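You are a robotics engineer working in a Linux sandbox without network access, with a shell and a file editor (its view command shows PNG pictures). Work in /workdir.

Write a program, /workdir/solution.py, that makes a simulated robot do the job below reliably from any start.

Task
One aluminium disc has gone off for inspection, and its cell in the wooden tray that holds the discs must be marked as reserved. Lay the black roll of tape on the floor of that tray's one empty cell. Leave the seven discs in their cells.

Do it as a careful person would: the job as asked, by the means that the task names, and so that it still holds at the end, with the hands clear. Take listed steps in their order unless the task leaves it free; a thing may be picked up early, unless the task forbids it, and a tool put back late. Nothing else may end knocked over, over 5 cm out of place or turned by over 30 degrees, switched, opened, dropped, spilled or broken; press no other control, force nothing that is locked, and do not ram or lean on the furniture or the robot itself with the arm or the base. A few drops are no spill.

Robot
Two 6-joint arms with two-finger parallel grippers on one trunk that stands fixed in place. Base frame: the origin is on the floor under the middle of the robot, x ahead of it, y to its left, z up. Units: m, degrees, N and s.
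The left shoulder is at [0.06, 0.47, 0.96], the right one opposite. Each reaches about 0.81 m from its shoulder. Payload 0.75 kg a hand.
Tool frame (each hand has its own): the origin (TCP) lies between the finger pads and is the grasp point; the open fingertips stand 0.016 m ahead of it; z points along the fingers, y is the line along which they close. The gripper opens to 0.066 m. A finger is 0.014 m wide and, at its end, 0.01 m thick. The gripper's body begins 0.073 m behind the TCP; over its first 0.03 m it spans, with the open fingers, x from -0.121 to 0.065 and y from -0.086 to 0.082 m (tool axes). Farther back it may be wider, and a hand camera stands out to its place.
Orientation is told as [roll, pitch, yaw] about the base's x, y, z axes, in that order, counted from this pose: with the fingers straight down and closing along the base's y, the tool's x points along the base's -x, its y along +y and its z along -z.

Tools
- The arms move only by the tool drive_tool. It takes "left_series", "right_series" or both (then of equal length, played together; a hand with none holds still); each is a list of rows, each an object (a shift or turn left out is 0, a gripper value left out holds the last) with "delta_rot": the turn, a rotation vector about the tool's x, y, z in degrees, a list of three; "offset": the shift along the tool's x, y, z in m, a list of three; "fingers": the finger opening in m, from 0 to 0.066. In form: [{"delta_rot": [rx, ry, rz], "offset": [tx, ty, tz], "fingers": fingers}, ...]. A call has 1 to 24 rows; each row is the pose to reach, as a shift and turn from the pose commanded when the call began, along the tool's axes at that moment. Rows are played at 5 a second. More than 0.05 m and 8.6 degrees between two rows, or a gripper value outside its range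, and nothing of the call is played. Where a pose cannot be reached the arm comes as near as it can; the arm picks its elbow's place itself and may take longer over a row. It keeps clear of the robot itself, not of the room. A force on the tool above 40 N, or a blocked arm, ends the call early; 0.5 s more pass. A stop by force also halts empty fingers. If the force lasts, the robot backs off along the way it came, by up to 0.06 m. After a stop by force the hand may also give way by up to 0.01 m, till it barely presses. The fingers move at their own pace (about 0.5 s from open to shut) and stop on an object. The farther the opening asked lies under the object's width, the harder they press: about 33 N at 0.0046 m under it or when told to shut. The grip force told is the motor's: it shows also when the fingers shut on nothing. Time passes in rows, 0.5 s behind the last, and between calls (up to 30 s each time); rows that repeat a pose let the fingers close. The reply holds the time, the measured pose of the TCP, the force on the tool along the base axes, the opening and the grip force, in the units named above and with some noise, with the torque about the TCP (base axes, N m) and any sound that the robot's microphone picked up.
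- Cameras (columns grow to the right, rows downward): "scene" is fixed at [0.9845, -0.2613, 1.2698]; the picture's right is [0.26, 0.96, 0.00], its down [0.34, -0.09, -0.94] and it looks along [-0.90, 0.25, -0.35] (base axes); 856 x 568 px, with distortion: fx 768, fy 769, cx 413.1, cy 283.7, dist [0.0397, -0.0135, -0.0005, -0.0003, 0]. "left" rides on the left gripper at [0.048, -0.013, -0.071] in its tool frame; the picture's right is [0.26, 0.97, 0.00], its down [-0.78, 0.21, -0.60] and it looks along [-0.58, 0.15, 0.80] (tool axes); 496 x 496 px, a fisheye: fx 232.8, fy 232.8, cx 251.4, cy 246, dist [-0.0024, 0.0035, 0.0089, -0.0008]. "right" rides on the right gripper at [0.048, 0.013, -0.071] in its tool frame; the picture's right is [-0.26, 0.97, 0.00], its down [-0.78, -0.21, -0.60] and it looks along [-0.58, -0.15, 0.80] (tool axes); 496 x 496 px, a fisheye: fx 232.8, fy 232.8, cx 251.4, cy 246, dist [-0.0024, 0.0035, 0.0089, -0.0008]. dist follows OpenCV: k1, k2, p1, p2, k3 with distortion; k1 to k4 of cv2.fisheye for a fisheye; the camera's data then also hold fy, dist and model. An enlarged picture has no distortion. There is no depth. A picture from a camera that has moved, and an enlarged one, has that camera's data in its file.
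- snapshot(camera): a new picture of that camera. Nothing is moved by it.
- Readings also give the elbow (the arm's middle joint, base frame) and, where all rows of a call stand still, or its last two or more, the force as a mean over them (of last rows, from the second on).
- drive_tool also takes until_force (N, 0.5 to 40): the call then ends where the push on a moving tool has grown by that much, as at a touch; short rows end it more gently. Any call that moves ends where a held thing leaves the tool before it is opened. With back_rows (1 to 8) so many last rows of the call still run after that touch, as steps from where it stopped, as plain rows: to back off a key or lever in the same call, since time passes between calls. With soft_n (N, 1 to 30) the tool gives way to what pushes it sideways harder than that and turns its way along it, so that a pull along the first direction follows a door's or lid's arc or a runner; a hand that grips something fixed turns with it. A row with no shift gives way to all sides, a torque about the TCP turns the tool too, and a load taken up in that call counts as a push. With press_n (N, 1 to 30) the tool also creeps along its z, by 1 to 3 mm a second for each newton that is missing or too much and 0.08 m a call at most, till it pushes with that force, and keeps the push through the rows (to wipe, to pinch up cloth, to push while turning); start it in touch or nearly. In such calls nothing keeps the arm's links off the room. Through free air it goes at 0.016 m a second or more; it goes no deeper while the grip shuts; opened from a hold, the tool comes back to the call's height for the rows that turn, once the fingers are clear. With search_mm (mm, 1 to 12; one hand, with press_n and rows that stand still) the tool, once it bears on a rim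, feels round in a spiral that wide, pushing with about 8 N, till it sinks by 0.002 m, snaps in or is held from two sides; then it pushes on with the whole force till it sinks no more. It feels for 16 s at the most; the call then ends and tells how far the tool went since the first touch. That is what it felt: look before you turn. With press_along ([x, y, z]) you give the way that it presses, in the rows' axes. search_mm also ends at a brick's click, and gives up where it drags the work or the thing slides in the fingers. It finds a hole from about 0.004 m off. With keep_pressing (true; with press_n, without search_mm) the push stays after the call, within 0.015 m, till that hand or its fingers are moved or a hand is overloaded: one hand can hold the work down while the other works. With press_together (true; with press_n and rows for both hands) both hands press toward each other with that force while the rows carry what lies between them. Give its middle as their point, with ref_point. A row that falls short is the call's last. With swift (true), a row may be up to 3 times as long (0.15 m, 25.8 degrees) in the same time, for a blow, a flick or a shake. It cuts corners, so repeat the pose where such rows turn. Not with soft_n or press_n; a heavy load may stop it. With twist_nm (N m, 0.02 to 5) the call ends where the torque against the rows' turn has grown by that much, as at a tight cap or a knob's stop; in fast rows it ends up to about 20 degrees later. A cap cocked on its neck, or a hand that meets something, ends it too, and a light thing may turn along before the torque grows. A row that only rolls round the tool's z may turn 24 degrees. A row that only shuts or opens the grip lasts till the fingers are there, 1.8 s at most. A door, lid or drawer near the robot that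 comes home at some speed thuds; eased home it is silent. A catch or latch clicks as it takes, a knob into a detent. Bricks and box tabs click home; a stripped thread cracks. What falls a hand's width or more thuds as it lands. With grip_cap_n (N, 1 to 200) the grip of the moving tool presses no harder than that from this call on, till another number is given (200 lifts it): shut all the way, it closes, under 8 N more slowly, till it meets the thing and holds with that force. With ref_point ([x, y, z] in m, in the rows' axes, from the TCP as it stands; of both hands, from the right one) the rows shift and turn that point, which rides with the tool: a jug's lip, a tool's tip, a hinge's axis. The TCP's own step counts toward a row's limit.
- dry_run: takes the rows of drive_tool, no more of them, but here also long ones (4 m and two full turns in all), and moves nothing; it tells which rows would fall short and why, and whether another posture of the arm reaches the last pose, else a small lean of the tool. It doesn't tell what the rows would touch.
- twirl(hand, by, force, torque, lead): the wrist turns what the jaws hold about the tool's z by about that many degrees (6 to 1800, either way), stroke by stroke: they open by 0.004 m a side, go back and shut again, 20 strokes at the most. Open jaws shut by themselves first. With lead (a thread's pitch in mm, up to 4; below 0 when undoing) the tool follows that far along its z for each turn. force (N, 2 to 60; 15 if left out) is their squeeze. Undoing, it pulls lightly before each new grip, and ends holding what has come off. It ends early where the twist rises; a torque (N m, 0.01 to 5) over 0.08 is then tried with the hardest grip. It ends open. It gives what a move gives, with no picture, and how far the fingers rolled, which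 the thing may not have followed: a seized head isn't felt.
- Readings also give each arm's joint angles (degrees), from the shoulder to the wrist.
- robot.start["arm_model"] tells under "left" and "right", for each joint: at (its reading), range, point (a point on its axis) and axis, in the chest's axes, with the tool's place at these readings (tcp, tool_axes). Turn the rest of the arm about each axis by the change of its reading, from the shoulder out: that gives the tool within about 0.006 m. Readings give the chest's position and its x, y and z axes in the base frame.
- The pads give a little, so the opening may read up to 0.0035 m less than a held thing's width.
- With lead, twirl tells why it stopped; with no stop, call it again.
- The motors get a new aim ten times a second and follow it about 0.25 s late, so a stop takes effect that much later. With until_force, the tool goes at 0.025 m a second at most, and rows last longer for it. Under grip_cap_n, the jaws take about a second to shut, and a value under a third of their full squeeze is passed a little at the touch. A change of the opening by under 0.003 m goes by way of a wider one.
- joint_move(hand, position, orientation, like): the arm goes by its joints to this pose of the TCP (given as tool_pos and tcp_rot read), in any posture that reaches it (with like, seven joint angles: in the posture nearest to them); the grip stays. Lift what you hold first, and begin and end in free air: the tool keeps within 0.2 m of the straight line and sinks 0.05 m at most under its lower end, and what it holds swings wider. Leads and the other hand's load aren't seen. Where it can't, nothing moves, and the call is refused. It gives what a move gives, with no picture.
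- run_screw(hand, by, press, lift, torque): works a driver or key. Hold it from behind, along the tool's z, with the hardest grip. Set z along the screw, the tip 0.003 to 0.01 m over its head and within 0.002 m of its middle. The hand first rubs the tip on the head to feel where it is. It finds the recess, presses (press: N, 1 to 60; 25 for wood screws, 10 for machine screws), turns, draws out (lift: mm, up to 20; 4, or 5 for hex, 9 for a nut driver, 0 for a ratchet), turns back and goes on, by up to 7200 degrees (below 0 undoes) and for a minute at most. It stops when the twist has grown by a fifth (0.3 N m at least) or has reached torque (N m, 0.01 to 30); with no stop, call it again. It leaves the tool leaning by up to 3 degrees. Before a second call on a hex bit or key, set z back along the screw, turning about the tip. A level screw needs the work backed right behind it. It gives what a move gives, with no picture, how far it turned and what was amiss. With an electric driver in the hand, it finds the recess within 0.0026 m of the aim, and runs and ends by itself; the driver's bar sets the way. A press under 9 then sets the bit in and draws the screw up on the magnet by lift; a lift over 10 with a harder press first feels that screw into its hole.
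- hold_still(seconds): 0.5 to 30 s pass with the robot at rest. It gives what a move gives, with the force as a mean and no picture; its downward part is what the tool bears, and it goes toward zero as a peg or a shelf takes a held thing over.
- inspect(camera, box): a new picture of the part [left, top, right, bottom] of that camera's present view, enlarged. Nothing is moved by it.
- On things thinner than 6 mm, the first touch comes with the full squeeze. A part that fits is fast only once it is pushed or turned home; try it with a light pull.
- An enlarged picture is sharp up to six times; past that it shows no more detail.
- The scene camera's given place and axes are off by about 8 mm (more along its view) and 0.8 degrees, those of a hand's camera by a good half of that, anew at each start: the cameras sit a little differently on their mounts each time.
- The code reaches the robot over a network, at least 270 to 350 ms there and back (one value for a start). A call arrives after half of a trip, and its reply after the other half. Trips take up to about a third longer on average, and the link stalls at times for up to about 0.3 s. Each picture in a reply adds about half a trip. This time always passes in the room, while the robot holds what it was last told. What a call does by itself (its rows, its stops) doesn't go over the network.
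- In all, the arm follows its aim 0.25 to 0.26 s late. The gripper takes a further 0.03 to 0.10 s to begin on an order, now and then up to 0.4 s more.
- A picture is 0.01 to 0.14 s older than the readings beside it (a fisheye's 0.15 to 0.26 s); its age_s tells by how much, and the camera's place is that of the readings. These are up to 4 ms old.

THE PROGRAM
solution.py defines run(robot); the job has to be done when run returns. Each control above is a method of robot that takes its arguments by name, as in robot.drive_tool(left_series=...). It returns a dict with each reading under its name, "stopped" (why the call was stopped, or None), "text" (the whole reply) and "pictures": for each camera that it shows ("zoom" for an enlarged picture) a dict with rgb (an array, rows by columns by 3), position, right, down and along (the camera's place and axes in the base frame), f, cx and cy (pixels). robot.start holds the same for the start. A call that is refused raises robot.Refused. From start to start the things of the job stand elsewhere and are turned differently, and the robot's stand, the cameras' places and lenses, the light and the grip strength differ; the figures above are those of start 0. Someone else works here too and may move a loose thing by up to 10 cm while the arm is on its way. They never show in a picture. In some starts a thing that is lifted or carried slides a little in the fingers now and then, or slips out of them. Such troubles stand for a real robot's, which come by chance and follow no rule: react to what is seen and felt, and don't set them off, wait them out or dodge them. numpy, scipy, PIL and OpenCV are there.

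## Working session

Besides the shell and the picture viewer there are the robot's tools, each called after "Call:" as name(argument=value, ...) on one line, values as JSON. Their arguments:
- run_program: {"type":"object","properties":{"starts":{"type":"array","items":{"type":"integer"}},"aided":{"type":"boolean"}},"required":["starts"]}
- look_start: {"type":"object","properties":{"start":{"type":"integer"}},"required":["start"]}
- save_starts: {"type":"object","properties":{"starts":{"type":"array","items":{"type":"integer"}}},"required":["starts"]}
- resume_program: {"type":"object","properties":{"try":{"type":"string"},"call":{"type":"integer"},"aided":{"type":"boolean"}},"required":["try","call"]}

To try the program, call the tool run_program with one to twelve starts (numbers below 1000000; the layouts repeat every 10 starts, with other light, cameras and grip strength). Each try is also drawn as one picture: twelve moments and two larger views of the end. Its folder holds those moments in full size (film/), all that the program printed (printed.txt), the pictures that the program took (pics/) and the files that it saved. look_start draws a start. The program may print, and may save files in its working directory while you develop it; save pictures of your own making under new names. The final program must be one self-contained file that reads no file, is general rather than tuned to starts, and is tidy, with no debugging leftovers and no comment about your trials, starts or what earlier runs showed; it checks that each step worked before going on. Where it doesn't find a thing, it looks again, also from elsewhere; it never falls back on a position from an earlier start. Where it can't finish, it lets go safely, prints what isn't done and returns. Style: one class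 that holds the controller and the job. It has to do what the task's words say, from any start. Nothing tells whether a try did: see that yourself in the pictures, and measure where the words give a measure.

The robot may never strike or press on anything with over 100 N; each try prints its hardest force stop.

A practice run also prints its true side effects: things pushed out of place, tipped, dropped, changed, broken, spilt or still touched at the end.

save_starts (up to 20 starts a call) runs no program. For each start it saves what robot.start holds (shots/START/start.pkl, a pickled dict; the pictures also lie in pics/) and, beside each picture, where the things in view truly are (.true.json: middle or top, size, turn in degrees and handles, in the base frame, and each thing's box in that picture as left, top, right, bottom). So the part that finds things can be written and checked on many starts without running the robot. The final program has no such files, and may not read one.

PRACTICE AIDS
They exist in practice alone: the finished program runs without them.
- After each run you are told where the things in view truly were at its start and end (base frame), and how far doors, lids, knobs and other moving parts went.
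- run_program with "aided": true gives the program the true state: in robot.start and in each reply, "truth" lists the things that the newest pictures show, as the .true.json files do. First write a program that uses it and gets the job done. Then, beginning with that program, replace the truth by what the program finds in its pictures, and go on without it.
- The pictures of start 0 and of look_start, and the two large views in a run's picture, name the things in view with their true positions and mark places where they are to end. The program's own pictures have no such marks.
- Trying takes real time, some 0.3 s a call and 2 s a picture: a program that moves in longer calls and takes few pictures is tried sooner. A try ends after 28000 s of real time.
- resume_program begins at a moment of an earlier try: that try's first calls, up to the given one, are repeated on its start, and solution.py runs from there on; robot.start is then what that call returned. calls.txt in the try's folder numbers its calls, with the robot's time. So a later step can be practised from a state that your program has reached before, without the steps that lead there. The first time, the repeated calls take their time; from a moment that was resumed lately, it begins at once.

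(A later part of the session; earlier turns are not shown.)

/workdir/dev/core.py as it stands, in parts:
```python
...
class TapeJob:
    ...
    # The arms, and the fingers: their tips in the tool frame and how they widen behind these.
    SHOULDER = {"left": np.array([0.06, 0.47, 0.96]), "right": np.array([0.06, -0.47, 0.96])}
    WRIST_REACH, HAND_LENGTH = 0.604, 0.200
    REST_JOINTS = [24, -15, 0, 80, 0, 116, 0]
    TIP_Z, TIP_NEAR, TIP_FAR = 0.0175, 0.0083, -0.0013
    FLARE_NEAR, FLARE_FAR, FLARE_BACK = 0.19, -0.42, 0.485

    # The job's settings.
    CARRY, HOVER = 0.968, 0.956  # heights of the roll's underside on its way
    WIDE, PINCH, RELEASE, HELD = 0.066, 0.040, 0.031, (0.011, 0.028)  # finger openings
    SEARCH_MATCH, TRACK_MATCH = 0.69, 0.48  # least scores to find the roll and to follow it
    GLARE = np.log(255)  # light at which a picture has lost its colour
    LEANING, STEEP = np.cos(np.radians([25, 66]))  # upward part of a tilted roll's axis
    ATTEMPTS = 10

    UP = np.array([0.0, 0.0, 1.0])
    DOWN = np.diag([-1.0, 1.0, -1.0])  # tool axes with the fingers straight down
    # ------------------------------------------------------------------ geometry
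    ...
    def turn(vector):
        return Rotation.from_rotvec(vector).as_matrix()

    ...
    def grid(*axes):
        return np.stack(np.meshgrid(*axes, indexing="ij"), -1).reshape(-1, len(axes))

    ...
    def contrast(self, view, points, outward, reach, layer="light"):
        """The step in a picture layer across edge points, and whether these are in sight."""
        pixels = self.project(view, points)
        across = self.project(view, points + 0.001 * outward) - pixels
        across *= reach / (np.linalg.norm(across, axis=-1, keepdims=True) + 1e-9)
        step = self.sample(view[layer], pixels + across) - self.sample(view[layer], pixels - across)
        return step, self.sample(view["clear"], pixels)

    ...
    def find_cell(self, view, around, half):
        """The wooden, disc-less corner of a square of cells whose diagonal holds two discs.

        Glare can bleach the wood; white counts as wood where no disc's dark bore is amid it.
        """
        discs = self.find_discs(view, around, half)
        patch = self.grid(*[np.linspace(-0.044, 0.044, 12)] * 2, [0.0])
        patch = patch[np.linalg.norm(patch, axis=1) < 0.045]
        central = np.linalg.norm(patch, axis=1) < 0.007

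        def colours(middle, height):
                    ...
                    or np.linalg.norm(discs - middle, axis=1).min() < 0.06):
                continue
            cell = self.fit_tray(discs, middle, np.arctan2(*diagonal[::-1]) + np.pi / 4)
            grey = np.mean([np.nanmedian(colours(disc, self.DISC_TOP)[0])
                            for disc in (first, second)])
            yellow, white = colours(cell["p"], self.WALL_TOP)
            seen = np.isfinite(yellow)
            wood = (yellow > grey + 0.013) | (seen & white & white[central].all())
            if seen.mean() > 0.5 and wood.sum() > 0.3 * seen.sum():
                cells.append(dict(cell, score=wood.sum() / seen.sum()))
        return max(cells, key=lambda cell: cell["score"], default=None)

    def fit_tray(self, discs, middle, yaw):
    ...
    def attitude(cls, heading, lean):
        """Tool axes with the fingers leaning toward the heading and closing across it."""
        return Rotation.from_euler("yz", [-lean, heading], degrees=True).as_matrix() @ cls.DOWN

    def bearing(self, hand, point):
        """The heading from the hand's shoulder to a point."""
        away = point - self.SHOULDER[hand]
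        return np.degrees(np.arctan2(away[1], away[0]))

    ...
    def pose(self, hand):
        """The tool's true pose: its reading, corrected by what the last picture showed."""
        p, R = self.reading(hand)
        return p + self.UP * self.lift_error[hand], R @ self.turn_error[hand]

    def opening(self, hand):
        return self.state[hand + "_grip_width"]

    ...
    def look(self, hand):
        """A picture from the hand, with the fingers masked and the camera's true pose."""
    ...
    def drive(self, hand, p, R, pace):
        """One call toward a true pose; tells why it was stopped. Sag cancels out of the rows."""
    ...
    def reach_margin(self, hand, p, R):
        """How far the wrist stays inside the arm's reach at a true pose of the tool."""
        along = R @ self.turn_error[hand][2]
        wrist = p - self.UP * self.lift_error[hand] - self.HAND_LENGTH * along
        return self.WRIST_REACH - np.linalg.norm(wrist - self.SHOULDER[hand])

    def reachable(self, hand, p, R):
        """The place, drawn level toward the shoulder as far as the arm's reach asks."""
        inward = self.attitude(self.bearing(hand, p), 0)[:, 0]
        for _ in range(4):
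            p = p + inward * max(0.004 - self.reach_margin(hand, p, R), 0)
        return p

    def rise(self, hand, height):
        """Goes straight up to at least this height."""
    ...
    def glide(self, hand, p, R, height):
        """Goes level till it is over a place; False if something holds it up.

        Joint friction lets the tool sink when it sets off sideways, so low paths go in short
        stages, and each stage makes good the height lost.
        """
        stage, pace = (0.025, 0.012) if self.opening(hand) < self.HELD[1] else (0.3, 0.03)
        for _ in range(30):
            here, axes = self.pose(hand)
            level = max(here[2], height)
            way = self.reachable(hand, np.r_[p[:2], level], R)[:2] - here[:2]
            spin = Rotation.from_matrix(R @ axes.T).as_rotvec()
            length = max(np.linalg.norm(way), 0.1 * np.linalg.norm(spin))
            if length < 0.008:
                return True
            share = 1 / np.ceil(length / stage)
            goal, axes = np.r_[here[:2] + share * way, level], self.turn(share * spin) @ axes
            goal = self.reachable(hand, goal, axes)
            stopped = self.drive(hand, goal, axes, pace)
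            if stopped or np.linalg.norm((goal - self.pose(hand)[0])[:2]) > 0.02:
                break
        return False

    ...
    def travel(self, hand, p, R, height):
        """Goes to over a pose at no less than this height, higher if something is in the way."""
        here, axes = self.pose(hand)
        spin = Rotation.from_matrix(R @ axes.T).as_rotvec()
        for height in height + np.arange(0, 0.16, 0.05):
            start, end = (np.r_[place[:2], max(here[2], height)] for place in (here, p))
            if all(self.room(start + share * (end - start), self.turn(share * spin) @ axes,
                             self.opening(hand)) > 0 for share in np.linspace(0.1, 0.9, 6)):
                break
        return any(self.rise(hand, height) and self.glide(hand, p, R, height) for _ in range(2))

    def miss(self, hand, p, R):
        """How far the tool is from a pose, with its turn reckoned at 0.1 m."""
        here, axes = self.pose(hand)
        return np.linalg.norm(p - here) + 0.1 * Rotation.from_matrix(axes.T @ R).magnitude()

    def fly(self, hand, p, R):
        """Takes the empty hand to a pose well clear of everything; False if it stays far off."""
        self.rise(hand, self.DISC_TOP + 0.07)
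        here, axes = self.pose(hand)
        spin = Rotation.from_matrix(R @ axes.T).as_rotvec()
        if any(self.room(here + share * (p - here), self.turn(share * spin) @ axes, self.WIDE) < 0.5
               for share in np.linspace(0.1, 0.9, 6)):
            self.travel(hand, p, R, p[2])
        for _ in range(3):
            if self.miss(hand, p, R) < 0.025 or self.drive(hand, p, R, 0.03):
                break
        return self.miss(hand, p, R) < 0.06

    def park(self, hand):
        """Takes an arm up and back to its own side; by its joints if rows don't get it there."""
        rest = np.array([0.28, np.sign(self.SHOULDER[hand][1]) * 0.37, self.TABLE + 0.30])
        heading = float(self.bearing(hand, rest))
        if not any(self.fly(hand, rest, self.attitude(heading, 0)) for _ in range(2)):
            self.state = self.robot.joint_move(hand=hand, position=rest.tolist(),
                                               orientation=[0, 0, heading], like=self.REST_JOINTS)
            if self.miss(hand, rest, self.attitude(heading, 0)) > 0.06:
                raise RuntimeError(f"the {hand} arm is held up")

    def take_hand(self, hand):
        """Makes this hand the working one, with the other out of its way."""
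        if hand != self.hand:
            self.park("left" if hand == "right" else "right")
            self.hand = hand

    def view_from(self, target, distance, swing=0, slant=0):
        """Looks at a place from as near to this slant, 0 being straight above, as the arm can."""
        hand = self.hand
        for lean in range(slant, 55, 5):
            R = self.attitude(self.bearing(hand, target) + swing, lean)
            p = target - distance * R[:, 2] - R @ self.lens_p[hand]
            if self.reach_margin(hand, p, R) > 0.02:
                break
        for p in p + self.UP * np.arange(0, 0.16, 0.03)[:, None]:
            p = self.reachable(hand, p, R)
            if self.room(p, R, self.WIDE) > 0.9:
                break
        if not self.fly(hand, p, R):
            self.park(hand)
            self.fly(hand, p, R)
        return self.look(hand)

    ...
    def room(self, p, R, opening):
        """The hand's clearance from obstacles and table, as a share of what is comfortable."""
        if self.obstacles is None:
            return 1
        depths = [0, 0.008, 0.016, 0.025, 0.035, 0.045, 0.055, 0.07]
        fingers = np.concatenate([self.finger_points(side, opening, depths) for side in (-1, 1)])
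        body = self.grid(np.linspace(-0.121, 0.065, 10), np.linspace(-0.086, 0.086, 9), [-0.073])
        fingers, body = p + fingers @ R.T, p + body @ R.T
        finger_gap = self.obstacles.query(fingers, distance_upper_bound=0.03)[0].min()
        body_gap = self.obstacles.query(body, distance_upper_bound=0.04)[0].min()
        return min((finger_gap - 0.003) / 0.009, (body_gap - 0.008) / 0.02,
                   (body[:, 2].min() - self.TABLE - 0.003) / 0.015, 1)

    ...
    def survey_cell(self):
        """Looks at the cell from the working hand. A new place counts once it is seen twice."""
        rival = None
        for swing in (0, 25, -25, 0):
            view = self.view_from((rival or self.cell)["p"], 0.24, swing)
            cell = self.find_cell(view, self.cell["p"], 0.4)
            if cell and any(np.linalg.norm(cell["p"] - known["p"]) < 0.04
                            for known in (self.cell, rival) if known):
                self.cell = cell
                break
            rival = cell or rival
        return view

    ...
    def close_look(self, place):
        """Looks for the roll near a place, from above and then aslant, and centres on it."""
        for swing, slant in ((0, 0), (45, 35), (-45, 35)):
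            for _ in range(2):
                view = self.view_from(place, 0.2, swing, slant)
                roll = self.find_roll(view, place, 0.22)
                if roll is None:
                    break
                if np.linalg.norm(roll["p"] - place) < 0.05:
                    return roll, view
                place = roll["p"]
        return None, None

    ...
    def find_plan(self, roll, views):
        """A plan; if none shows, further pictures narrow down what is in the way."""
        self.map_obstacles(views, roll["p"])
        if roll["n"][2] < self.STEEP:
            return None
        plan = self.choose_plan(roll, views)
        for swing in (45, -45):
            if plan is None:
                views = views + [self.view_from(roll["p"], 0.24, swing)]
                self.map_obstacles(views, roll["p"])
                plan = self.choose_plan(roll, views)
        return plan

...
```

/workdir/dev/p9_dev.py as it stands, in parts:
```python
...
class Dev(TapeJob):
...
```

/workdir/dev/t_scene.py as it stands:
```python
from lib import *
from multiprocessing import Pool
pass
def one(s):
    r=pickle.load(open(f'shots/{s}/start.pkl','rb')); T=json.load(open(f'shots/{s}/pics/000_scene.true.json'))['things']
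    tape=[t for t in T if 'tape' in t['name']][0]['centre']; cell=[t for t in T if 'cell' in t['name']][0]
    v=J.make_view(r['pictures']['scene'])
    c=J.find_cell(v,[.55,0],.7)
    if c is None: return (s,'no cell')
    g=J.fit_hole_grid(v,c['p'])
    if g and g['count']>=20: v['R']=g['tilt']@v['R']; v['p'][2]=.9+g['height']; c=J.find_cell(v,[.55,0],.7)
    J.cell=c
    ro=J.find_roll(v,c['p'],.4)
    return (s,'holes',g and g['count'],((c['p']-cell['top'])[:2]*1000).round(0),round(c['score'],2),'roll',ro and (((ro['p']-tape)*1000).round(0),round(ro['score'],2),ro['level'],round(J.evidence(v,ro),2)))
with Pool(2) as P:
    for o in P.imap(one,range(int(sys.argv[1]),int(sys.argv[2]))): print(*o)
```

View /workdir/m1.png

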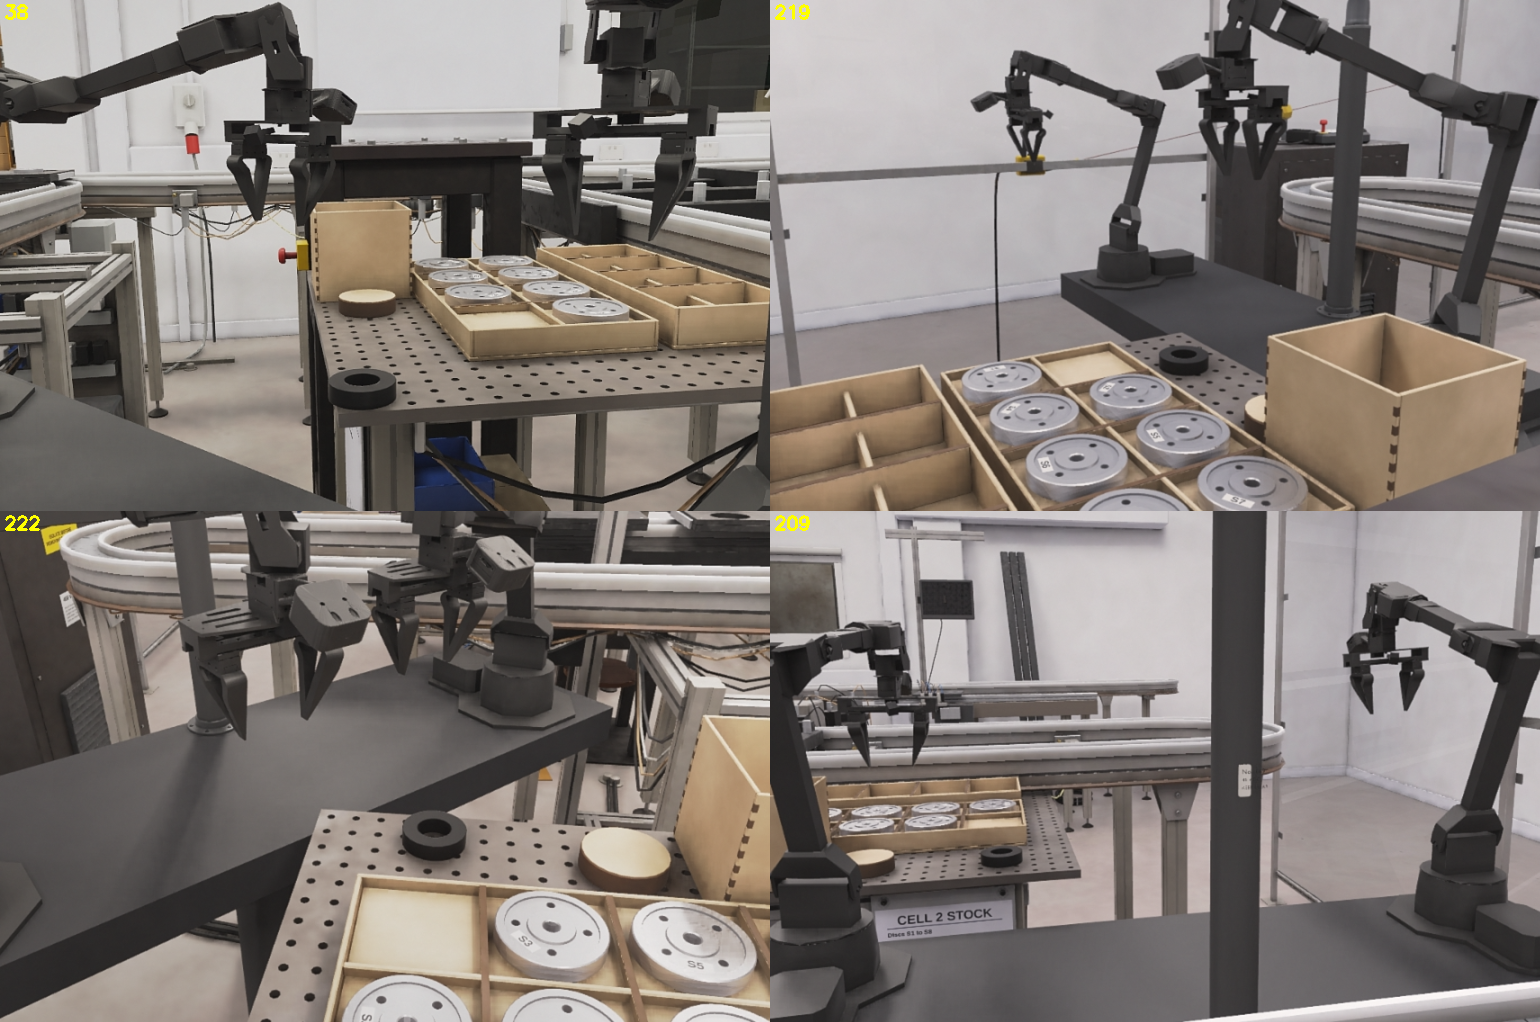

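```bash
cd /workdir; python3 - <<'E'
import re
def sub(f,a,b):
    s=open(f).read(); assert s.count(a)==1,(f,a,s.count(a)); open(f,'w').write(s.replace(a,b))
sub('dev/p0_head.py','''    CARRY, HOVER = 0.968, 0.956  # heights of the roll's underside on its way
''','''    CRUISE = 1.11  # height of the tool while it looks about, clear of the tall plywood box
    CARRY, HOVER = 0.968, 0.956  # heights of the roll's underside on its way
''')
sub('dev/p2_find.py','''        """The wooden, disc-less corner of a square of cells whose diagonal holds two discs.
''','''        """The walled, wooden, disc-less corner of a square of cells with two discs on its diagonal.
''')
sub('dev/p2_find.py','''            if seen.mean() > 0.5 and wood.sum() > 0.3 * seen.sum():
                cells.append(dict(cell, score=wood.sum() / seen.sum()))
        return max(cells, key=lambda cell: cell["score"], default=None)
''','''            if seen.mean() > 0.5 and wood.sum() > 0.3 * seen.sum() and self.walls(view, cell) >= 3:
                cells.append(dict(cell, score=wood.sum() / seen.sum()))
        return max(cells, key=lambda cell: cell["score"], default=None)

    def walls(self, view, cell):
        """How many of a cell's walls show as straight edges, which plain wood before it lacks."""
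        strip = self.grid(np.arange(0.043, 0.071, 0.001), np.linspace(-0.04, 0.04, 17), [0.0])
        strip, count = strip.reshape(-1, 17, 3), 0
        for quarter in range(4):
            R = self.turn([0, 0, cell["yaw"] + quarter * np.pi / 2])
            points = np.r_[cell["p"][:2], self.WALL_TOP] + strip @ R.T
            step, clear = self.contrast(view, points, R[:, 0], 1.2)
            step = step[:, clear.min(0) > 0.9]
            if step.shape[1] >= 8:
                count += np.percentile(np.r_[step, -step], 30, axis=1).max() > 0.07
        return count
''')
f='dev/p3_hand.py'
sub(f,'''    def reachable(self, hand, p, R):''','''    def reachable(self, hand, p, R, margin=0.004):''')
sub(f,'''max(0.004 - self.reach_margin(hand, p, R), 0)''','''max(margin - self.reach_margin(hand, p, R), 0)''')
sub(f,'''        """Goes level till it is over a place; False if something holds it up.

        Joint friction lets the tool sink when it sets off sideways, so low paths go in short
        stages, and each stage makes good the height lost.
        """
        stage, pace = (0.025, 0.012) if self.opening(hand) < self.HELD[1] else (0.3, 0.03)
        for _ in range(30):
            here, axes = self.pose(hand)
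            level = max(here[2], height)
''','''        """Goes till it is over a place, at this height; False if something holds it up.

        Joint friction lets the tool sink when it sets off sideways, so shut fingers, which work
        low, go in short stages that make good the height lost and keep any height gained.
        """
        shut = self.opening(hand) < self.HELD[1]
        stage, pace = (0.025, 0.012) if shut else (0.3, 0.03)
        for _ in range(30):
            here, axes = self.pose(hand)
            level = max(here[2], height) if shut else height
''')
sub(f,'''            start, end = (np.r_[place[:2], max(here[2], height)] for place in (here, p))
''','''            start, end = np.r_[here[:2], max(here[2], height)], np.r_[p[:2], height]
''')
s=open(f).read()
a=s.index('    def fly('); b=s.index('    def park(')
s=s[:a]+'''    def fly(self, hand, p, R):
        """Takes the empty hand up to cruising height, then to a pose; False if it stays far off."""
        self.rise(hand, self.DISC_TOP + 0.05)
        here, axes = self.pose(hand)
        above = self.reachable(hand, np.r_[here[:2], max(here[2], self.CRUISE)], axes, 0.03)
        for goal in ((above, axes), (p, R)):
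            for _ in range(3):
                if self.miss(hand, *goal) < 0.02 or self.drive(hand, *goal, 0.03):
                    break
        return self.miss(hand, p, R) < 0.06

'''+s[b:]
a=s.index('    def view_from(')
s=s[:a]+'''    def view_from(self, target, swing=0, slant=0):
        """Looks at a place from as near to this slant, 0 being straight above, as the arm can."""
        hand = self.hand
        for lean in range(slant, 55, 5):
            R = self.attitude(self.bearing(hand, target) + swing, lean)
            p = target - R @ self.lens_p[hand]
            p += R[:, 2] * (self.CRUISE - p[2]) / R[2, 2]
            if self.reach_margin(hand, p, R) > 0.03:
                break
        p = self.reachable(hand, p, R, 0.03)
        if not self.fly(hand, p, R):
            self.park(hand)
            self.fly(hand, p, R)
        return self.look(hand)

    def sweep(self):
        """Pictures of the whole bench from high up, each with the place that it looks at."""
        for hand in sorted(self.SHOULDER, key=lambda hand: hand != self.hand):
            for heading in np.array([-65, -40, -10, 25]) * np.sign(self.SHOULDER[hand][1]):
                ahead = -self.attitude(heading, 0)[:, 0]
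                p = np.r_[(self.SHOULDER[hand] + 0.42 * ahead)[:2], self.CRUISE + 0.03]
                self.take_hand(hand)
                self.fly(hand, p, self.attitude(heading, 20))
                yield self.look(hand), p + 0.08 * ahead
'''
open(f,'w').write(s)
sub('dev/p4_plan.py','''        if self.obstacles is None:
            return 1
''','')
f='dev/p5_job.py'
sub(f,'self.view_from((rival or self.cell)["p"], 0.24, swing)','self.view_from((rival or self.cell)["p"], swing)')
sub(f,'self.view_from(place, 0.2, swing, slant)','self.view_from(place, swing, slant)')
sub(f,'self.view_from(roll["p"], 0.24, swing)','self.view_from(roll["p"], swing)')
E
cat > dev/x_blind.py <<'E'

_fc = Dev.find_cell
def blind(self, view, *a):
    r = _fc(self, view, *a)
    return r if view['model'] == 'fisheye' else None
Dev.find_cell = blind
E
sh build.sh dev/x_blind.py; awk 'length>100' dev/core.py; OMP_NUM_THREADS=1 python3 dev/t_scene.py 0 40 | cut -c1-130 | awk '{print}' | grep -n -i 'no cell'; OMP_NUM_THREADS=1 python3 dev/t_scene.py 200 260 | grep -i 'no cell'
```

```text
39:38 no cell
219 no cell
222 no cell
```

Call:
run_program(starts=[222,38,219,225,200,201,203,204,206,207], aided=true)

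```text
start 222: the program ran to its end; ended at 175 s after 99 calls; force stops 0; side effects: none; picture: runs/030_start222/film.png
truly, at the start (base frame, m): insulating tape roll middle [0.355, -0.003, 0.909], turned -44.0 degrees; disc tray cell 1 top [0.475, -0.134, 0.928], turned -45.0 degrees; aluminium disc middle [0.559, -0.218, 0.937], turned -45.0 degrees; plywood disc middle [0.515, 0.12, 0.912], turned -45.0 degrees; aluminium disc middle [0.556, -0.053, 0.937], turned -5.0 degrees; aluminium disc middle [0.64, -0.136, 0.937], turned -5.0 degrees; aluminium disc middle [0.638, 0.028, 0.937], turned 35.0 degrees; disc tray middle [0.639, -0.054, 0.92], turned -45.0 degrees; plywood box middle [0.625, 0.222, 0.975], turned -45.0 degrees
truly, at the end (base frame, m): insulating tape roll middle [0.478, -0.141, 0.937], turned -32.0 degrees; disc tray cell 1 top [0.475, -0.134, 0.928], turned -45.0 degrees; aluminium disc middle [0.559, -0.218, 0.937], turned -45.0 degrees; plywood box middle [0.625, 0.222, 0.975], turned -45.0 degrees; plywood disc middle [0.515, 0.12, 0.912], turned -45.0 degrees
PLAN ('right', 'sc', 0.93, 'lean', 10.0, 'side', 1.0, 'swing | PICK False 0.04 | PLAN ('right', 'sc', 0.8, 'lean', 35.0, 'side', 1.0, 'swing' | PICK True 0.0189 | LAY True 0.0187 | Done: the roll of tape lies on the floor of the empty cell.

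start 38: the program ran to its end; ended at 218 s after 116 calls; force stops 0; side effects: none; picture: runs/030_start38/film.png
truly, at the start (base frame, m): insulating tape roll middle [0.269, -0.055, 0.909], turned 54.0 degrees; disc tray cell 1 top [0.518, -0.092, 0.928], turned -45.0 degrees; aluminium disc middle [0.601, -0.175, 0.937], turned -45.0 degrees; plywood disc middle [0.558, 0.162, 0.912], turned -45.0 degrees; aluminium disc middle [0.599, -0.011, 0.937], turned -5.0 degrees; aluminium disc middle [0.682, -0.094, 0.937], turned -5.0 degrees; aluminium disc middle [0.68, 0.071, 0.937], turned 35.0 degrees; disc tray middle [0.682, -0.011, 0.92], turned -45.0 degrees; plywood box middle [0.668, 0.264, 0.975], turned -45.0 degrees
truly, at the end (base frame, m): insulating tape roll middle [0.52, -0.093, 0.937], turned 96.0 degrees; disc tray cell 1 top [0.518, -0.092, 0.928], turned -45.0 degrees
PLAN ('right', 'sc', 0.86, 'lean', 30.0, 'side', 1.0, 'swing | PICK False 0.04 | PLAN ('right', 'sc', 0.77, 'lean', 30.0, 'side', 1.0, 'swing | PICK True 0.0184 | LAY True 0.0181 | Done: the roll of tape lies on the floor of the empty cell.

start 219: the program ran to its end; ended at 151 s after 93 calls; force stops 0; side effects: none; picture: runs/030_start219/film.png
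truly, at the start (base frame, m): insulating tape roll middle [0.327, 0.239, 0.909], turned -58.0 degrees; disc tray cell 1 top [0.481, 0.253, 0.928], turned 0.0 degrees; plywood disc middle [0.33, 0.461, 0.912], turned 0.0 degrees; aluminium disc middle [0.481, 0.368, 0.937], turned 40.0 degrees; aluminium disc middle [0.481, 0.483, 0.937], turned 80.0 degrees; plywood box middle [0.335, 0.611, 0.975], turned 0.0 degrees; disc tray middle [0.54, 0.426, 0.92], turned 0.0 degrees; aluminium disc middle [0.599, 0.253, 0.937], turned 0.0 degrees; aluminium disc middle [0.599, 0.368, 0.937], turned 40.0 degrees; aluminium disc middle [0.481, 0.598, 0.937], turned 120.0 degrees; aluminium disc middle [0.599, 0.483, 0.937], turned 80.0 degrees
truly, at the end (base frame, m): insulating tape roll middle [0.483, 0.253, 0.937], turned -80.0 degrees; disc tray cell 1 top [0.481, 0.253, 0.928], turned 0.0 degrees; plywood disc middle [0.33, 0.461, 0.912], turned 0.0 degrees; aluminium disc middle [0.481, 0.368, 0.937], turned 40.0 degrees; plywood box middle [0.335, 0.611, 0.975], turned 0.0 degrees; aluminium disc middle [0.481, 0.483, 0.937], turned 80.0 degrees; disc tray middle [0.54, 0.426, 0.92], turned 0.0 degrees; aluminium disc middle [0.481, 0.598, 0.937], turned 120.0 degrees; aluminium disc middle [0.599, 0.368, 0.937], turned 40.0 degrees; aluminium disc middle [0.599, 0.253, 0.937], turned 0.0 degrees; aluminium disc middle [0.599, 0.483, 0.937], turned 80.0 degrees
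PLAN ('left', 'sc', 0.98, 'lean', -0.0, 'side', -1.0, 'swing | PICK False 0.0398 | PLAN ('left', 'sc', 0.97, 'lean', -0.0, 'side', 1.0, 'swing' | PICK True 0.0175 | LAY True 0.0173 | Done: the roll of tape lies on the floor of the empty cell.

start 225: the program ran to its end; ended at 267 s after 155 calls; force stops 0; side effects: none; picture: runs/030_start225/film.png
truly, at the start (base frame, m): insulating tape roll middle [0.546, 0.13, 0.909], turned 1.0 degrees; disc tray cell 1 top [0.606, -0.004, 0.928], turned -45.0 degrees; plywood disc middle [0.646, 0.25, 0.912], turned -45.0 degrees; aluminium disc middle [0.687, 0.078, 0.937], turned -5.0 degrees
truly, at the end (base frame, m): insulating tape roll middle [0.604, -0.003, 0.937], turned 21.0 degrees; disc tray cell 1 top [0.606, -0.004, 0.928], turned -45.0 degrees
PLAN ('left', 'sc', 0.51, 'lean', 45.0, 'side', -1.0, 'swing | PICK True 0.0193 | LAY False 0.0001 | PLAN ('left', 'sc', 0.5, 'lean', 45.0, 'side', -1.0, 'swing' | PICK True 0.0185 | LAY False 0.0 | PLAN ('left', 'sc', 0.49, 'lean', 50.0, 'side', 1.0, 'swing' | PICK True 0.0199 | LAY True 0.0158 | Done: the roll of tape lies on the floor of the empty cell.

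start 200: the program ran to its end; ended at 182 s after 104 calls; force stops 0; side effects: none; picture: runs/030_start200/film.png
truly, at the start (base frame, m): insulating tape roll middle [0.355, -0.042, 0.909], turned 111.0 degrees; disc tray cell 1 top [0.471, -0.139, 0.928], turned -45.0 degrees; aluminium disc middle [0.554, -0.222, 0.937], turned -45.0 degrees; plywood disc middle [0.511, 0.115, 0.912], turned -45.0 degrees; aluminium disc middle [0.552, -0.057, 0.937], turned -5.0 degrees; aluminium disc middle [0.636, -0.141, 0.937], turned -5.0 degrees; aluminium disc middle [0.634, 0.024, 0.937], turned 35.0 degrees; disc tray middle [0.635, -0.058, 0.92], turned -45.0 degrees; plywood box middle [0.621, 0.218, 0.975], turned -45.0 degrees; aluminium disc middle [0.717, -0.059, 0.937], turned 35.0 degrees
truly, at the end (base frame, m): insulating tape roll middle [0.473, -0.142, 0.937], turned 58.0 degrees; disc tray cell 1 top [0.471, -0.139, 0.928], turned -45.0 degrees; aluminium disc middle [0.554, -0.222, 0.937], turned -45.0 degrees; plywood box middle [0.621, 0.218, 0.975], turned -45.0 degrees; plywood disc middle [0.511, 0.115, 0.912], turned -45.0 degrees
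PLAN ('right', 'sc', 0.96, 'lean', -0.0, 'side', 1.0, 'swing | PICK False 0.0401 | PLAN ('right', 'sc', 0.88, 'lean', 20.0, 'side', -1.0, 'swin | PICK True 0.0186 | LAY True 0.0185 | Done: the roll of tape lies on the floor of the empty cell.

start 201: the program ran to its end; ended at 182 s after 103 calls; force stops 0; side effects: none; picture: runs/030_start201/film.png
truly, at the start (base frame, m): insulating tape roll middle [0.399, 0.071, 0.909], turned -53.0 degrees; disc tray cell 1 top [0.555, -0.054, 0.928], turned -45.0 degrees; plywood disc middle [0.595, 0.199, 0.912], turned -45.0 degrees; aluminium disc middle [0.636, 0.027, 0.937], turned -5.0 degrees; aluminium disc middle [0.639, -0.138, 0.937], turned -45.0 degrees; plywood box middle [0.705, 0.302, 0.975], turned -45.0 degrees; aluminium disc middle [0.718, 0.108, 0.937], turned 35.0 degrees
truly, at the end (base frame, m): insulating tape roll middle [0.553, -0.061, 0.937], turned -85.0 degrees; disc tray cell 1 top [0.555, -0.054, 0.928], turned -45.0 degrees
PLAN ('right', 'sc', 0.83, 'lean', 35.0, 'side', 1.0, 'swing | PICK False 0.0401 | PLAN ('right', 'sc', 0.84, 'lean', 35.0, 'side', 1.0, 'swing | PICK True 0.0186 | LAY True 0.0187 | Done: the roll of tape lies on the floor of the empty cell.

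start 203: the program ran to its end; ended at 124 s after 70 calls; force stops 0; side effects: none; picture: runs/030_start203/film.png
truly, at the start (base frame, m): insulating tape roll middle [0.383, -0.001, 0.909], turned -102.0 degrees; disc tray cell 1 top [0.516, -0.093, 0.928], turned -45.0 degrees; plywood disc middle [0.556, 0.161, 0.912], turned -45.0 degrees; aluminium disc middle [0.598, -0.012, 0.937], turned -5.0 degrees; aluminium disc middle [0.6, -0.177, 0.937], turned -45.0 degrees; aluminium disc middle [0.679, 0.069, 0.937], turned 35.0 degrees; disc tray middle [0.68, -0.013, 0.92], turned -45.0 degrees; aluminium disc middle [0.681, -0.095, 0.937], turned -5.0 degrees
truly, at the end (base frame, m): insulating tape roll middle [0.517, -0.1, 0.937], turned -156.0 degrees; disc tray cell 1 top [0.516, -0.093, 0.928], turned -45.0 degrees
PLAN ('right', 'sc', 0.9, 'lean', 15.0, 'side', 1.0, 'swing' | PICK True 0.018 | LAY True 0.0175 | Done: the roll of tape lies on the floor of the empty cell.

start 204: the program ran to its end; ended at 124 s after 69 calls; force stops 0; side effects: none; picture: runs/030_start204/film.png
truly, at the start (base frame, m): insulating tape roll middle [0.482, 0.055, 0.909], turned 98.0 degrees; disc tray cell 1 top [0.544, -0.066, 0.928], turned -45.0 degrees; plywood disc middle [0.584, 0.188, 0.912], turned -45.0 degrees; aluminium disc middle [0.627, -0.149, 0.937], turned -45.0 degrees; aluminium disc middle [0.625, 0.016, 0.937], turned -5.0 degrees
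truly, at the end (base frame, m): insulating tape roll middle [0.54, -0.066, 0.937], turned 109.0 degrees; disc tray cell 1 top [0.544, -0.066, 0.928], turned -45.0 degrees
PLAN ('right', 'sc', 0.67, 'lean', 40.0, 'side', 1.0, 'swing | PICK True 0.0189 | LAY True 0.0186 | Done: the roll of tape lies on the floor of the empty cell.

start 206: the program ran to its end; ended at 134 s after 78 calls; force stops 0; side effects: none; picture: runs/030_start206/film.png
truly, at the start (base frame, m): insulating tape roll middle [0.477, -0.218, 0.909], turned 128.0 degrees; disc tray cell 1 top [0.566, -0.114, 0.928], turned -45.0 degrees; plywood disc middle [0.607, 0.14, 0.912], turned -45.0 degrees; aluminium disc middle [0.65, -0.197, 0.937], turned -45.0 degrees; aluminium disc middle [0.648, -0.032, 0.937], turned -5.0 degrees
truly, at the end (base frame, m): insulating tape roll middle [0.563, -0.119, 0.937], turned 114.0 degrees; disc tray cell 1 top [0.566, -0.114, 0.928], turned -45.0 degrees
PLAN ('right', 'sc', 0.86, 'lean', 30.0, 'side', 1.0, 'swing | PICK True 0.0186 | LAY True 0.0186 | Done: the roll of tape lies on the floor of the empty cell.

start 207: the program ran to its end; ended at 153 s after 85 calls; force stops 0; side effects: none; picture: runs/030_start207/film.png
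truly, at the start (base frame, m): insulating tape roll middle [0.426, -0.005, 0.909], turned -45.0 degrees; disc tray cell 1 top [0.559, -0.121, 0.928], turned -45.0 degrees; plywood disc middle [0.6, 0.133, 0.912], turned -45.0 degrees; aluminium disc middle [0.641, -0.04, 0.937], turned -5.0 degrees; aluminium disc middle [0.643, -0.204, 0.937], turned -45.0 degrees
truly, at the end (base frame, m): insulating tape roll middle [0.562, -0.125, 0.937], turned -99.0 degrees; disc tray cell 1 top [0.559, -0.121, 0.928], turned -45.0 degrees
PLAN ('right', 'sc', 0.89, 'lean', 20.0, 'side', 1.0, 'swing | PICK True 0.0175 | LAY True 0.0175 | Done: the roll of tape lies on the floor of the empty cell.
```

```bash
cd /workdir; for d in runs/030_*; do echo "== $d"; grep -E '^(FIND|TRACK|PICK|LAY|HOLD|INCELL)' $d/log.txt | sed -E "s/array//g; s/\(\[[^]]*\]\), 'err', //; s/was.*lean/lean/; s/, \(\[ *-?0\.,.*//" | cut -c1-75 | awk '{printf "%s | ", $0} /PICK|LAY/{print ""}' | sed 's/FIND //g; s/fisheye/F/g; s/  */ /g'; echo; done; echo; cat runs/030_*/log.txt | grep drive | python3 -c "
import sys,re,numpy as np
F=[(np.linalg.norm(eval(re.search(r'F (\[[^]]*\])',l).group(1))),l.strip()) for l in sys.stdin]
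for f in sorted(F)[-8:]: print(round(f[0]),f[1])"
```

```text
== runs/030_start200
cell radial (([-5.4, -4.2, 0. ]), 'sc', 1.0, 3) | cell radial (([-1.7, -3.8, 0. ]), 'sc', 1.0, 3) | cell F None | cell F None | cell F None | cell F None | cell F (([-0.9, -5.2, 0. ]), 'sc', 1.0, 3) | roll radial (([-2. , -3. , 0.5]), 'sc', 0.86, True | cell F (([ 0.3, -2. , 0. ]), 'sc', 1.0, 7) | roll F (([1.7, 0.4, 0.5]), 'sc', 0.76, True | roll F (([ 0.4, -0.5, 0.5]), 'sc', 0.67, True | INCELL False [151.5 13.2 -18.5] | TRACK [-0.3 -1.4 0.5] 0.71 | TRACK [-77.2 -27.3 0.5] 0.2 | PICK False 0.0401 | 
cell F (([ 0.4, -2.3, 0. ]), 'sc', 1.0, 6) | roll F (([ 1.7, -0.3, 0.5]), 'sc', 0.79, True | roll F (([ 1.6, -0.7, 0.5]), 'sc', 0.65, True | INCELL False [124.9 -62.6 -18.5] | TRACK [-0.7 -0.5 0.5] 0.71 | TRACK [-0.6 -0.7 0.5] 0.75 | PICK True 0.0186 | 
HOLD [ 0.9 -26.7 13.6] lean 19.9 side 0.6 sc 0.79 err [ 1.2 -0.4 -0.4] ti | HOLD [ 1. -26.3 13.3] lean 20.3 side 0.9 sc 0.7 err [ 1.2 -0.2 -0.8] til | LAY True 0.0185 | 
cell F (([ 0.2, -2.5, 0. ]), 'sc', 0.59, 7) | roll F (([ 0.2, -0.5, 0.5]), 'sc', 0.7, True | roll F (([ 0.3, -0.4, 0.5]), 'sc', 0.7, True | INCELL True [-2.1 -0.8 9.5] | 
== runs/030_start201
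cell radial (([ 9. , -21.2, 0. ]), 'sc', 1.0, 4) | cell radial (([-2.1, -0.8, 0. ]), 'sc', 1.0, 4) | cell F None | cell F (([ 2.8, -2.1, 0. ]), 'sc', 1.0, 5) | roll radial (([ 6.5, -8.5, 6. ]), 'sc', 0.58, False, ([-0.054, 0.045 | cell F (([-0.6, -4.5, 0. ]), 'sc', 0.99, 7) | roll F (([-0.7, -1.4, 0.5]), 'sc', 0.83, True | roll F (([ 0.6, -2.1, 0.5]), 'sc', 0.84, True | INCELL False [199.7 17.2 -18.5] | TRACK [ 1.1 -2.6 0.5] 0.85 | TRACK [29.1 92.3 0.5] 0.19 | PICK False 0.0401 | 
cell F (([-0.1, -4.2, 0. ]), 'sc', 1.0, 7) | roll F None | roll F (([ 1.3, -0.9, 0.5]), 'sc', 0.66, True | roll F (([ 0.6, -1.4, 0.5]), 'sc', 0.72, True | INCELL False [162.3 97.7 -18.5] | TRACK [ 0.4 -1.1 0.5] 0.8 | TRACK [-0.5 -1.3 0.5] 0.8 | PICK True 0.0186 | 
HOLD [ 4.8 26. 15.6] lean 36.1 side -0.0 sc 0.84 err [ 1.1 -0.7 -0.3] tilt | HOLD [ 4.8 26. 16. ] lean 36.3 side -0.4 sc 0.82 err [ 1.5 -1. 0.2] tilt | LAY True 0.0187 | 
cell F (([-0.1, -4.2, 0. ]), 'sc', 1.0, 7) | roll F (([ 0.8, -0.5, 0.5]), 'sc', 0.82, True | roll F (([ 0.9, -0.4, 0.5]), 'sc', 0.82, True | INCELL True [-1.5 3. 9.5] | 
== runs/030_start203
cell radial (([ 9.9, -1.9, 0. ]), 'sc', 1.0, 3) | cell radial (([10. , -1.8, 0. ]), 'sc', 1.0, 3) | cell F (([ 5.5, 10.3, 0. ]), 'sc', 1.0, 2) | roll radial (([6.7, 0. , 0.5]), 'sc', 0.81, True | cell F (([-2.8, -0.8, 0. ]), 'sc', 1.0, 7) | roll F (([-2.7, 0.6, 0.5]), 'sc', 0.84, True | roll F (([-3.2, 3.4, 0.5]), 'sc', 0.76, True | INCELL False [162.7 23.5 -18.5] | TRACK [-2.7 3.8 0.5] 0.82 | TRACK [-3.2 3.7 0.5] 0.84 | PICK True 0.018 | 
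HOLD [ 1.2 26.4 14.2] lean 18.1 side -0.2 sc 0.83 err [-2.3 3.7 -0.7] tilt | HOLD [ 1.1 26.4 14.1] lean 11.3 side -0.2 sc 0.8 err [-2.3 4.1 -0.2] tilt | LAY True 0.0175 | 
cell F (([-2.8, -0.8, 0. ]), 'sc', 0.52, 7) | roll F (([-2.2, 2.6, 0.5]), 'sc', 0.85, True | roll F (([-2.2, 2.5, 0.5]), 'sc', 0.84, True | INCELL True [-3.7 1.5 9.5] | 
== runs/030_start204
cell radial (([-2.7, 5.5, 0. ]), 'sc', 1.0, 2) | cell radial (([-1. , 5.9, 0. ]), 'sc', 1.0, 2) | cell F None | cell F (([-2. , -2.3, 0. ]), 'sc', 1.0, 5) | roll radial (([-1.6, 8. , 0.5]), 'sc', 0.74, True | cell F (([-0.5, -6.9, 0. ]), 'sc', 1.0, 7) | roll F (([ 1.9, -3.4, 0.5]), 'sc', 0.85, True | roll F (([ 3.4, -3.4, 0.5]), 'sc', 0.78, True | INCELL False [129.2 -46.9 -18.5] | TRACK [ 2.4 -4.2 0.5] 0.79 | TRACK [ 2.4 -4.6 0.5] 0.74 | PICK True 0.0189 | 
HOLD [ 4.9 26.3 16.6] lean 40.6 side 0.3 sc 0.72 err [ 3.7 -3.9 -0.2] tilt | HOLD [ 5.1 26.3 16.1] lean 40.9 side -0.0 sc 0.81 err [ 2.7 -5.4 -0.1] tilt | LAY True 0.0186 | 
cell F (([-0.2, -7.1, 0. ]), 'sc', 0.58, 5) | roll F (([ 0.6, -4.4, 0.5]), 'sc', 0.84, True | roll F (([ 0.3, -4. , 0.5]), 'sc', 0.83, True | INCELL True [4.6 0.3 9.5] | 
== runs/030_start206
cell radial (([-2.4, -8.8, 0. ]), 'sc', 1.0, 4) | cell radial (([-4.9, -4.5, 0. ]), 'sc', 1.0, 4) | cell F None | cell F None | cell F None | cell F None | cell F (([ 3.2, -7.7, 0. ]), 'sc', 1.0, 2) | roll radial (([-6.7, -1.2, 0.5]), 'sc', 0.82, True | cell F (([ 1.1, -3.4, 0. ]), 'sc', 1.0, 7) | roll F (([ 5.2, 0.5, -7.9]), 'sc', 0.53, False, ([-0.176, -0.13 | roll F (([ 1.5, -2.2, 0.5]), 'sc', 0.7, True | INCELL False [ -8.5 135.5 -18.5] | TRACK [-0.1 0.3 0.5] 0.77 | TRACK [-0.4 0.8 0.5] 0.8 | PICK True 0.0186 | 
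HOLD [ 3.6 26.7 16.7] lean 30.7 side -0.6 sc 0.87 err [ 0.5 0.6 -0.7] tilt | HOLD [ 3.4 26.7 16.8] lean 30.4 side -0.5 sc 0.8 err [ 1.6 -0.2 -0.6] tilt | LAY True 0.0186 | 
cell F (([ 1.4, -3.8, 0. ]), 'sc', 0.59, 7) | roll F (([ 2.1, -0.7, 0.5]), 'sc', 0.83, True | roll F (([ 1.7, -0.1, 0.5]), 'sc', 0.85, True | INCELL True [1. 2.8 9.5] | 
== runs/030_start207
cell radial (([ 4.9, -0.1, 0. ]), 'sc', 1.0, 3) | cell radial (([ 5.6, -1. , 0. ]), 'sc', 1.0, 3) | cell F None | cell F None | cell F None | cell F None | cell F None | cell F None | cell F (([-2.4, -6.5, 0. ]), 'sc', 1.0, 2) | roll radial (([9.1, 0.5, 1.9]), 'sc', 0.65, False, ([-0.04 , 0.04 , | cell F (([-2.1, 1.9, 0. ]), 'sc', 1.0, 7) | roll F (([-0.8, 5.5, 0.5]), 'sc', 0.86, True | roll F (([-2.6, 7. , 0.5]), 'sc', 0.71, True | INCELL False [180. 9.2 -18.5] | TRACK [-3.2 7.8 0.5] 0.81 | TRACK [-3.4 7.8 0.5] 0.82 | PICK True 0.0175 | 
HOLD [ 2. 25.8 13.2] lean 20.4 side 0.5 sc 0.82 err [-4.1 6.9 -0.2] tilt | HOLD [ 1.9 25.7 13.7] lean 20.6 side 0.2 sc 0.83 err [-1.8 6.6 -0.3] tilt | LAY True 0.0175 | 
cell F (([-3.3, 0.9, 0. ]), 'sc', 0.64, 7) | roll F (([-3.1, 4.3, 0.5]), 'sc', 0.84, True | roll F (([-2.9, 4.3, 0.5]), 'sc', 0.84, True | INCELL True [-2.8 -2. 9.5] | 
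== runs/030_start219
cell radial None | cell F None | cell F (([0.3, 2.9, 0. ]), 'sc', 1.0, 4) | roll radial (([22.8, 16.9, 0.5]), 'sc', 0.78, True | cell F (([1.3, 2.1, 0. ]), 'sc', 1.0, 4) | roll F None | roll F (([-1. , -0.8, 0.5]), 'sc', 0.59, True | INCELL False [156.5 14.3 -18.5] | TRACK [ -2.8 -91.9 0.5] 0.15 | PICK False 0.0398 | 
cell F (([ 0.9, -0.4, 0. ]), 'sc', 1.0, 6) | roll F None | roll F (([-2.1, -1. , 0.5]), 'sc', 0.73, True | roll F (([-1.2, -2.3, 0.5]), 'sc', 0.6, True | INCELL False [151.9 -81.4 -18.5] | TRACK [-1.3 -1.8 0.5] 0.8 | TRACK [-1.7 -1.5 0.5] 0.81 | PICK True 0.0175 | 
HOLD [ 0.3 26.5 9.8] lean 0.9 side 0.6 sc 0.71 err [-1.2 -1. -0.8] tilt 1 | HOLD [ 0.5 26.2 9.3] lean -2.1 side 0.6 sc 0.78 err [-1.5 -0.5 0.5] tilt | LAY True 0.0173 | 
cell F (([1.6, 2. , 0. ]), 'sc', 0.55, 6) | roll F (([-0.3, 1.5, 0.5]), 'sc', 0.82, True | roll F (([-0.6, -0.1, 0.5]), 'sc', 0.82, True | INCELL True [0.2 2.1 9.5] | 
== runs/030_start222
cell radial None | cell radial None | cell F None | cell F None | cell F None | cell F None | cell F (([ 1.4, -5.9, 0. ]), 'sc', 1.0, 3) | roll radial (([18.4, -8.7, 0.5]), 'sc', 0.72, True | cell F (([ 0.9, -4. , 0. ]), 'sc', 1.0, 7) | roll F (([ 2. , -0.7, 0.5]), 'sc', 0.79, True | roll F (([ 1.5, -0.7, 0.5]), 'sc', 0.71, True | INCELL False [179.4 -10.4 -18.5] | TRACK [-101.2 -12.4 0.5] 0.18 | PICK False 0.04 | 
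cell F (([ 0.9, -3.9, 0. ]), 'sc', 1.0, 7) | roll F (([ 2.2, -1.6, 0.5]), 'sc', 0.83, True | roll F (([ 1.3, -0.5, 0.5]), 'sc', 0.76, True | INCELL False [128.8 -92.2 -18.5] | TRACK [-1. 2.6 0.5] 0.75 | TRACK [-1.3 3.7 0.5] 0.73 | PICK True 0.0189 | 
HOLD [ 3.3 26.5 14.8] lean 33.3 side -0.3 sc 0.74 err [1. 2.9 0.2] tilt 1. | HOLD [ 4. 26.5 14.6] lean 34.2 side -0.6 sc 0.8 err [-0. 3.2 -0.3] tilt | LAY True 0.0187 | 
cell F (([ 0.7, -3.8, 0. ]), 'sc', 1.0, 7) | roll F (([ 0.4, -1.2, 0.5]), 'sc', 0.77, True | roll F (([ 0.1, -1.4, 0.5]), 'sc', 0.76, True | INCELL True [-5. 1.5 9.5] | 
== runs/030_start225
cell radial (([-3.7, 19.7, 0. ]), 'sc', 1.0, 6) | cell radial (([-4.4, -3.2, 0. ]), 'sc', 1.0, 6) | cell F None | cell F (([-0.1, 3.5, 0. ]), 'sc', 1.0, 3) | roll radial (([-5. , -0.8, 0.5]), 'sc', 0.67, True | cell F (([-0.1, 3.2, 0. ]), 'sc', 1.0, 7) | roll F (([-7.1, 4.1, 17.5]), 'sc', 0.51, False, ([0.067, 0.268, | roll F (([0.9, 2.7, 0.5]), 'sc', 0.74, True | INCELL False [136. -53.1 -18.5] | TRACK [4. 5.4 0.5] 0.7 | TRACK [4.2 5.3 0.5] 0.73 | PICK True 0.0193 | 
HOLD None 0.0001 | LAY False 0.0001 | 
cell F (([0.1, 3.5, 0. ]), 'sc', 1.0, 7) | roll F (([1.9, 4.6, 0.5]), 'sc', 0.67, True | roll F (([1.6, 3.7, 0.5]), 'sc', 0.68, True | INCELL False [120.4 -66.8 -18.5] | TRACK [4.2 6.9 0.5] 0.74 | TRACK [4.2 6.9 0.5] 0.69 | PICK True 0.0185 | 
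HOLD None 0.0 | LAY False 0.0 | 
cell F (([1.1, 2.8, 0. ]), 'sc', 1.0, 7) | roll F (([2.5, 3.7, 0.5]), 'sc', 0.73, True | roll F (([1.3, 3.3, 0.5]), 'sc', 0.64, True | INCELL False [121.4 -71.9 -18.5] | TRACK [3.2 3.6 0.5] 0.7 | TRACK [3.4 3.5 0.5] 0.66 | PICK True 0.0199 | 
HOLD [ 6.9 25.9 15.7] lean 46.7 side -2.6 sc 0.7 err [ 4.3 2.4 -1. ] tilt | HOLD [10.9 26.3 19.5] lean 48.2 side 1.1 sc 0.75 err [1.7 0.7 0.1] tilt 3.9 | HOLD [10.9 26.5 19.6] lean 47.9 side 1.1 sc 0.75 err [ 2. 2.1 -0.1] tilt | LAY True 0.0158 | 
cell F (([0.3, 3.1, 0. ]), 'sc', 0.62, 7) | roll F (([1.1, 3.7, 0.5]), 'sc', 0.83, True | roll F (([0.7, 3.8, 0.5]), 'sc', 0.83, True | INCELL True [ 2.2 -0.1 9.5] | 
== runs/030_start38
cell radial None | cell radial (([-24.8, -5.3, 0. ]), 'sc', 1.0, 5) | cell F None | cell F None | cell F None | cell F None | cell F None | cell F (([-4.8, 2.4, 0. ]), 'sc', 1.0, 4) | roll radial None | cell F (([-3.5, 2. , 0. ]), 'sc', 1.0, 6) | roll F None | roll radial None | roll F None | roll F None | roll F None | roll F (([-4. , 6.4, 0.5]), 'sc', 0.74, True | roll F (([-3.5, 5.2, 0.5]), 'sc', 0.64, True | INCELL False [207. 144.1 -18.5] | TRACK [-59. 50.5 0.5] 0.2 | PICK False 0.04 | 
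cell F (([-2.9, 2. , 0. ]), 'sc', 1.0, 6) | roll F None | roll F (([-2.2, 5.8, 0.5]), 'sc', 0.66, True | roll F (([-2. , 4.4, 0.5]), 'sc', 0.6, True | INCELL False [133.5 135.4 -18.5] | TRACK [-3.8 6.1 0.5] 0.78 | TRACK [-4.2 6. 0.5] 0.78 | PICK True 0.0184 | 
HOLD [ 3.5 26.2 16.3] lean 30.3 side 0.2 sc 0.79 err [-2.4 7. -0.6] tilt | HOLD [ 3.4 26. 16.9] lean 29.6 side 0.2 sc 0.77 err [-2.1 5. -0.3] tilt | LAY True 0.0181 | 
cell F (([-3.4, 1.8, 0. ]), 'sc', 1.0, 6) | roll F (([-2.5, 4.9, 0.5]), 'sc', 0.71, True | roll F (([-2.7, 4.9, 0.5]), 'sc', 0.71, True | INCELL True [-0.6 -3.4 9.5] | 

32 drive #50 r 97.9 by [ 14. -17.   1.] err [-0.9  1.4  3.6] 0.7 F [20.5, 23.7, 4.2] w 0.0175 mg 40
32 drive #129 l 225.0 by [ 0.  0. -5.] err [1.2 0.7 2.6] 0.6 F [-23.6, 20.4, -7.2] w 0.0158 mg 10
33 drive #14 r 39.5 by [  41.   44. -101.] err [-0.4  1.3 -0.9] 0.5 F [-15.8, -27.8, -7.2] w 0.04 mg 7
33 drive #22 r 50.1 by [ 0.  0. -4.] err [ 0.   0.1 -1.1] 0.2 F [17.7, 28.1, 2.3] w 0.04 mg 19
34 drive #21 r 48.9 by [ 0.  0. -5.] err [ 0.  -0.2  3.9] 0.3 F [17.7, 29.3, 2.8] w 0.04 mg 18
35 drive #36 r 71.2 by [ 11. -21.   0.] err [ -0.7   2.1 -10. ] 0.7 F [18.7, 28.8, 3.8] w 0.0188 mg 24
35 drive #148 l 251.4 by [-1.  0.  4.] err [0.2 0.8 3. ] 0.6 F [27.3, -21.0, 3.2] w 0.0314 mg 19
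37 drive #20 r 47.7 by [-1. -3. -8.] err [ -1.1   0.6 -17.9] 1.6 F [20.3, 30.9, 2.8] w 0.04 mg 17
```

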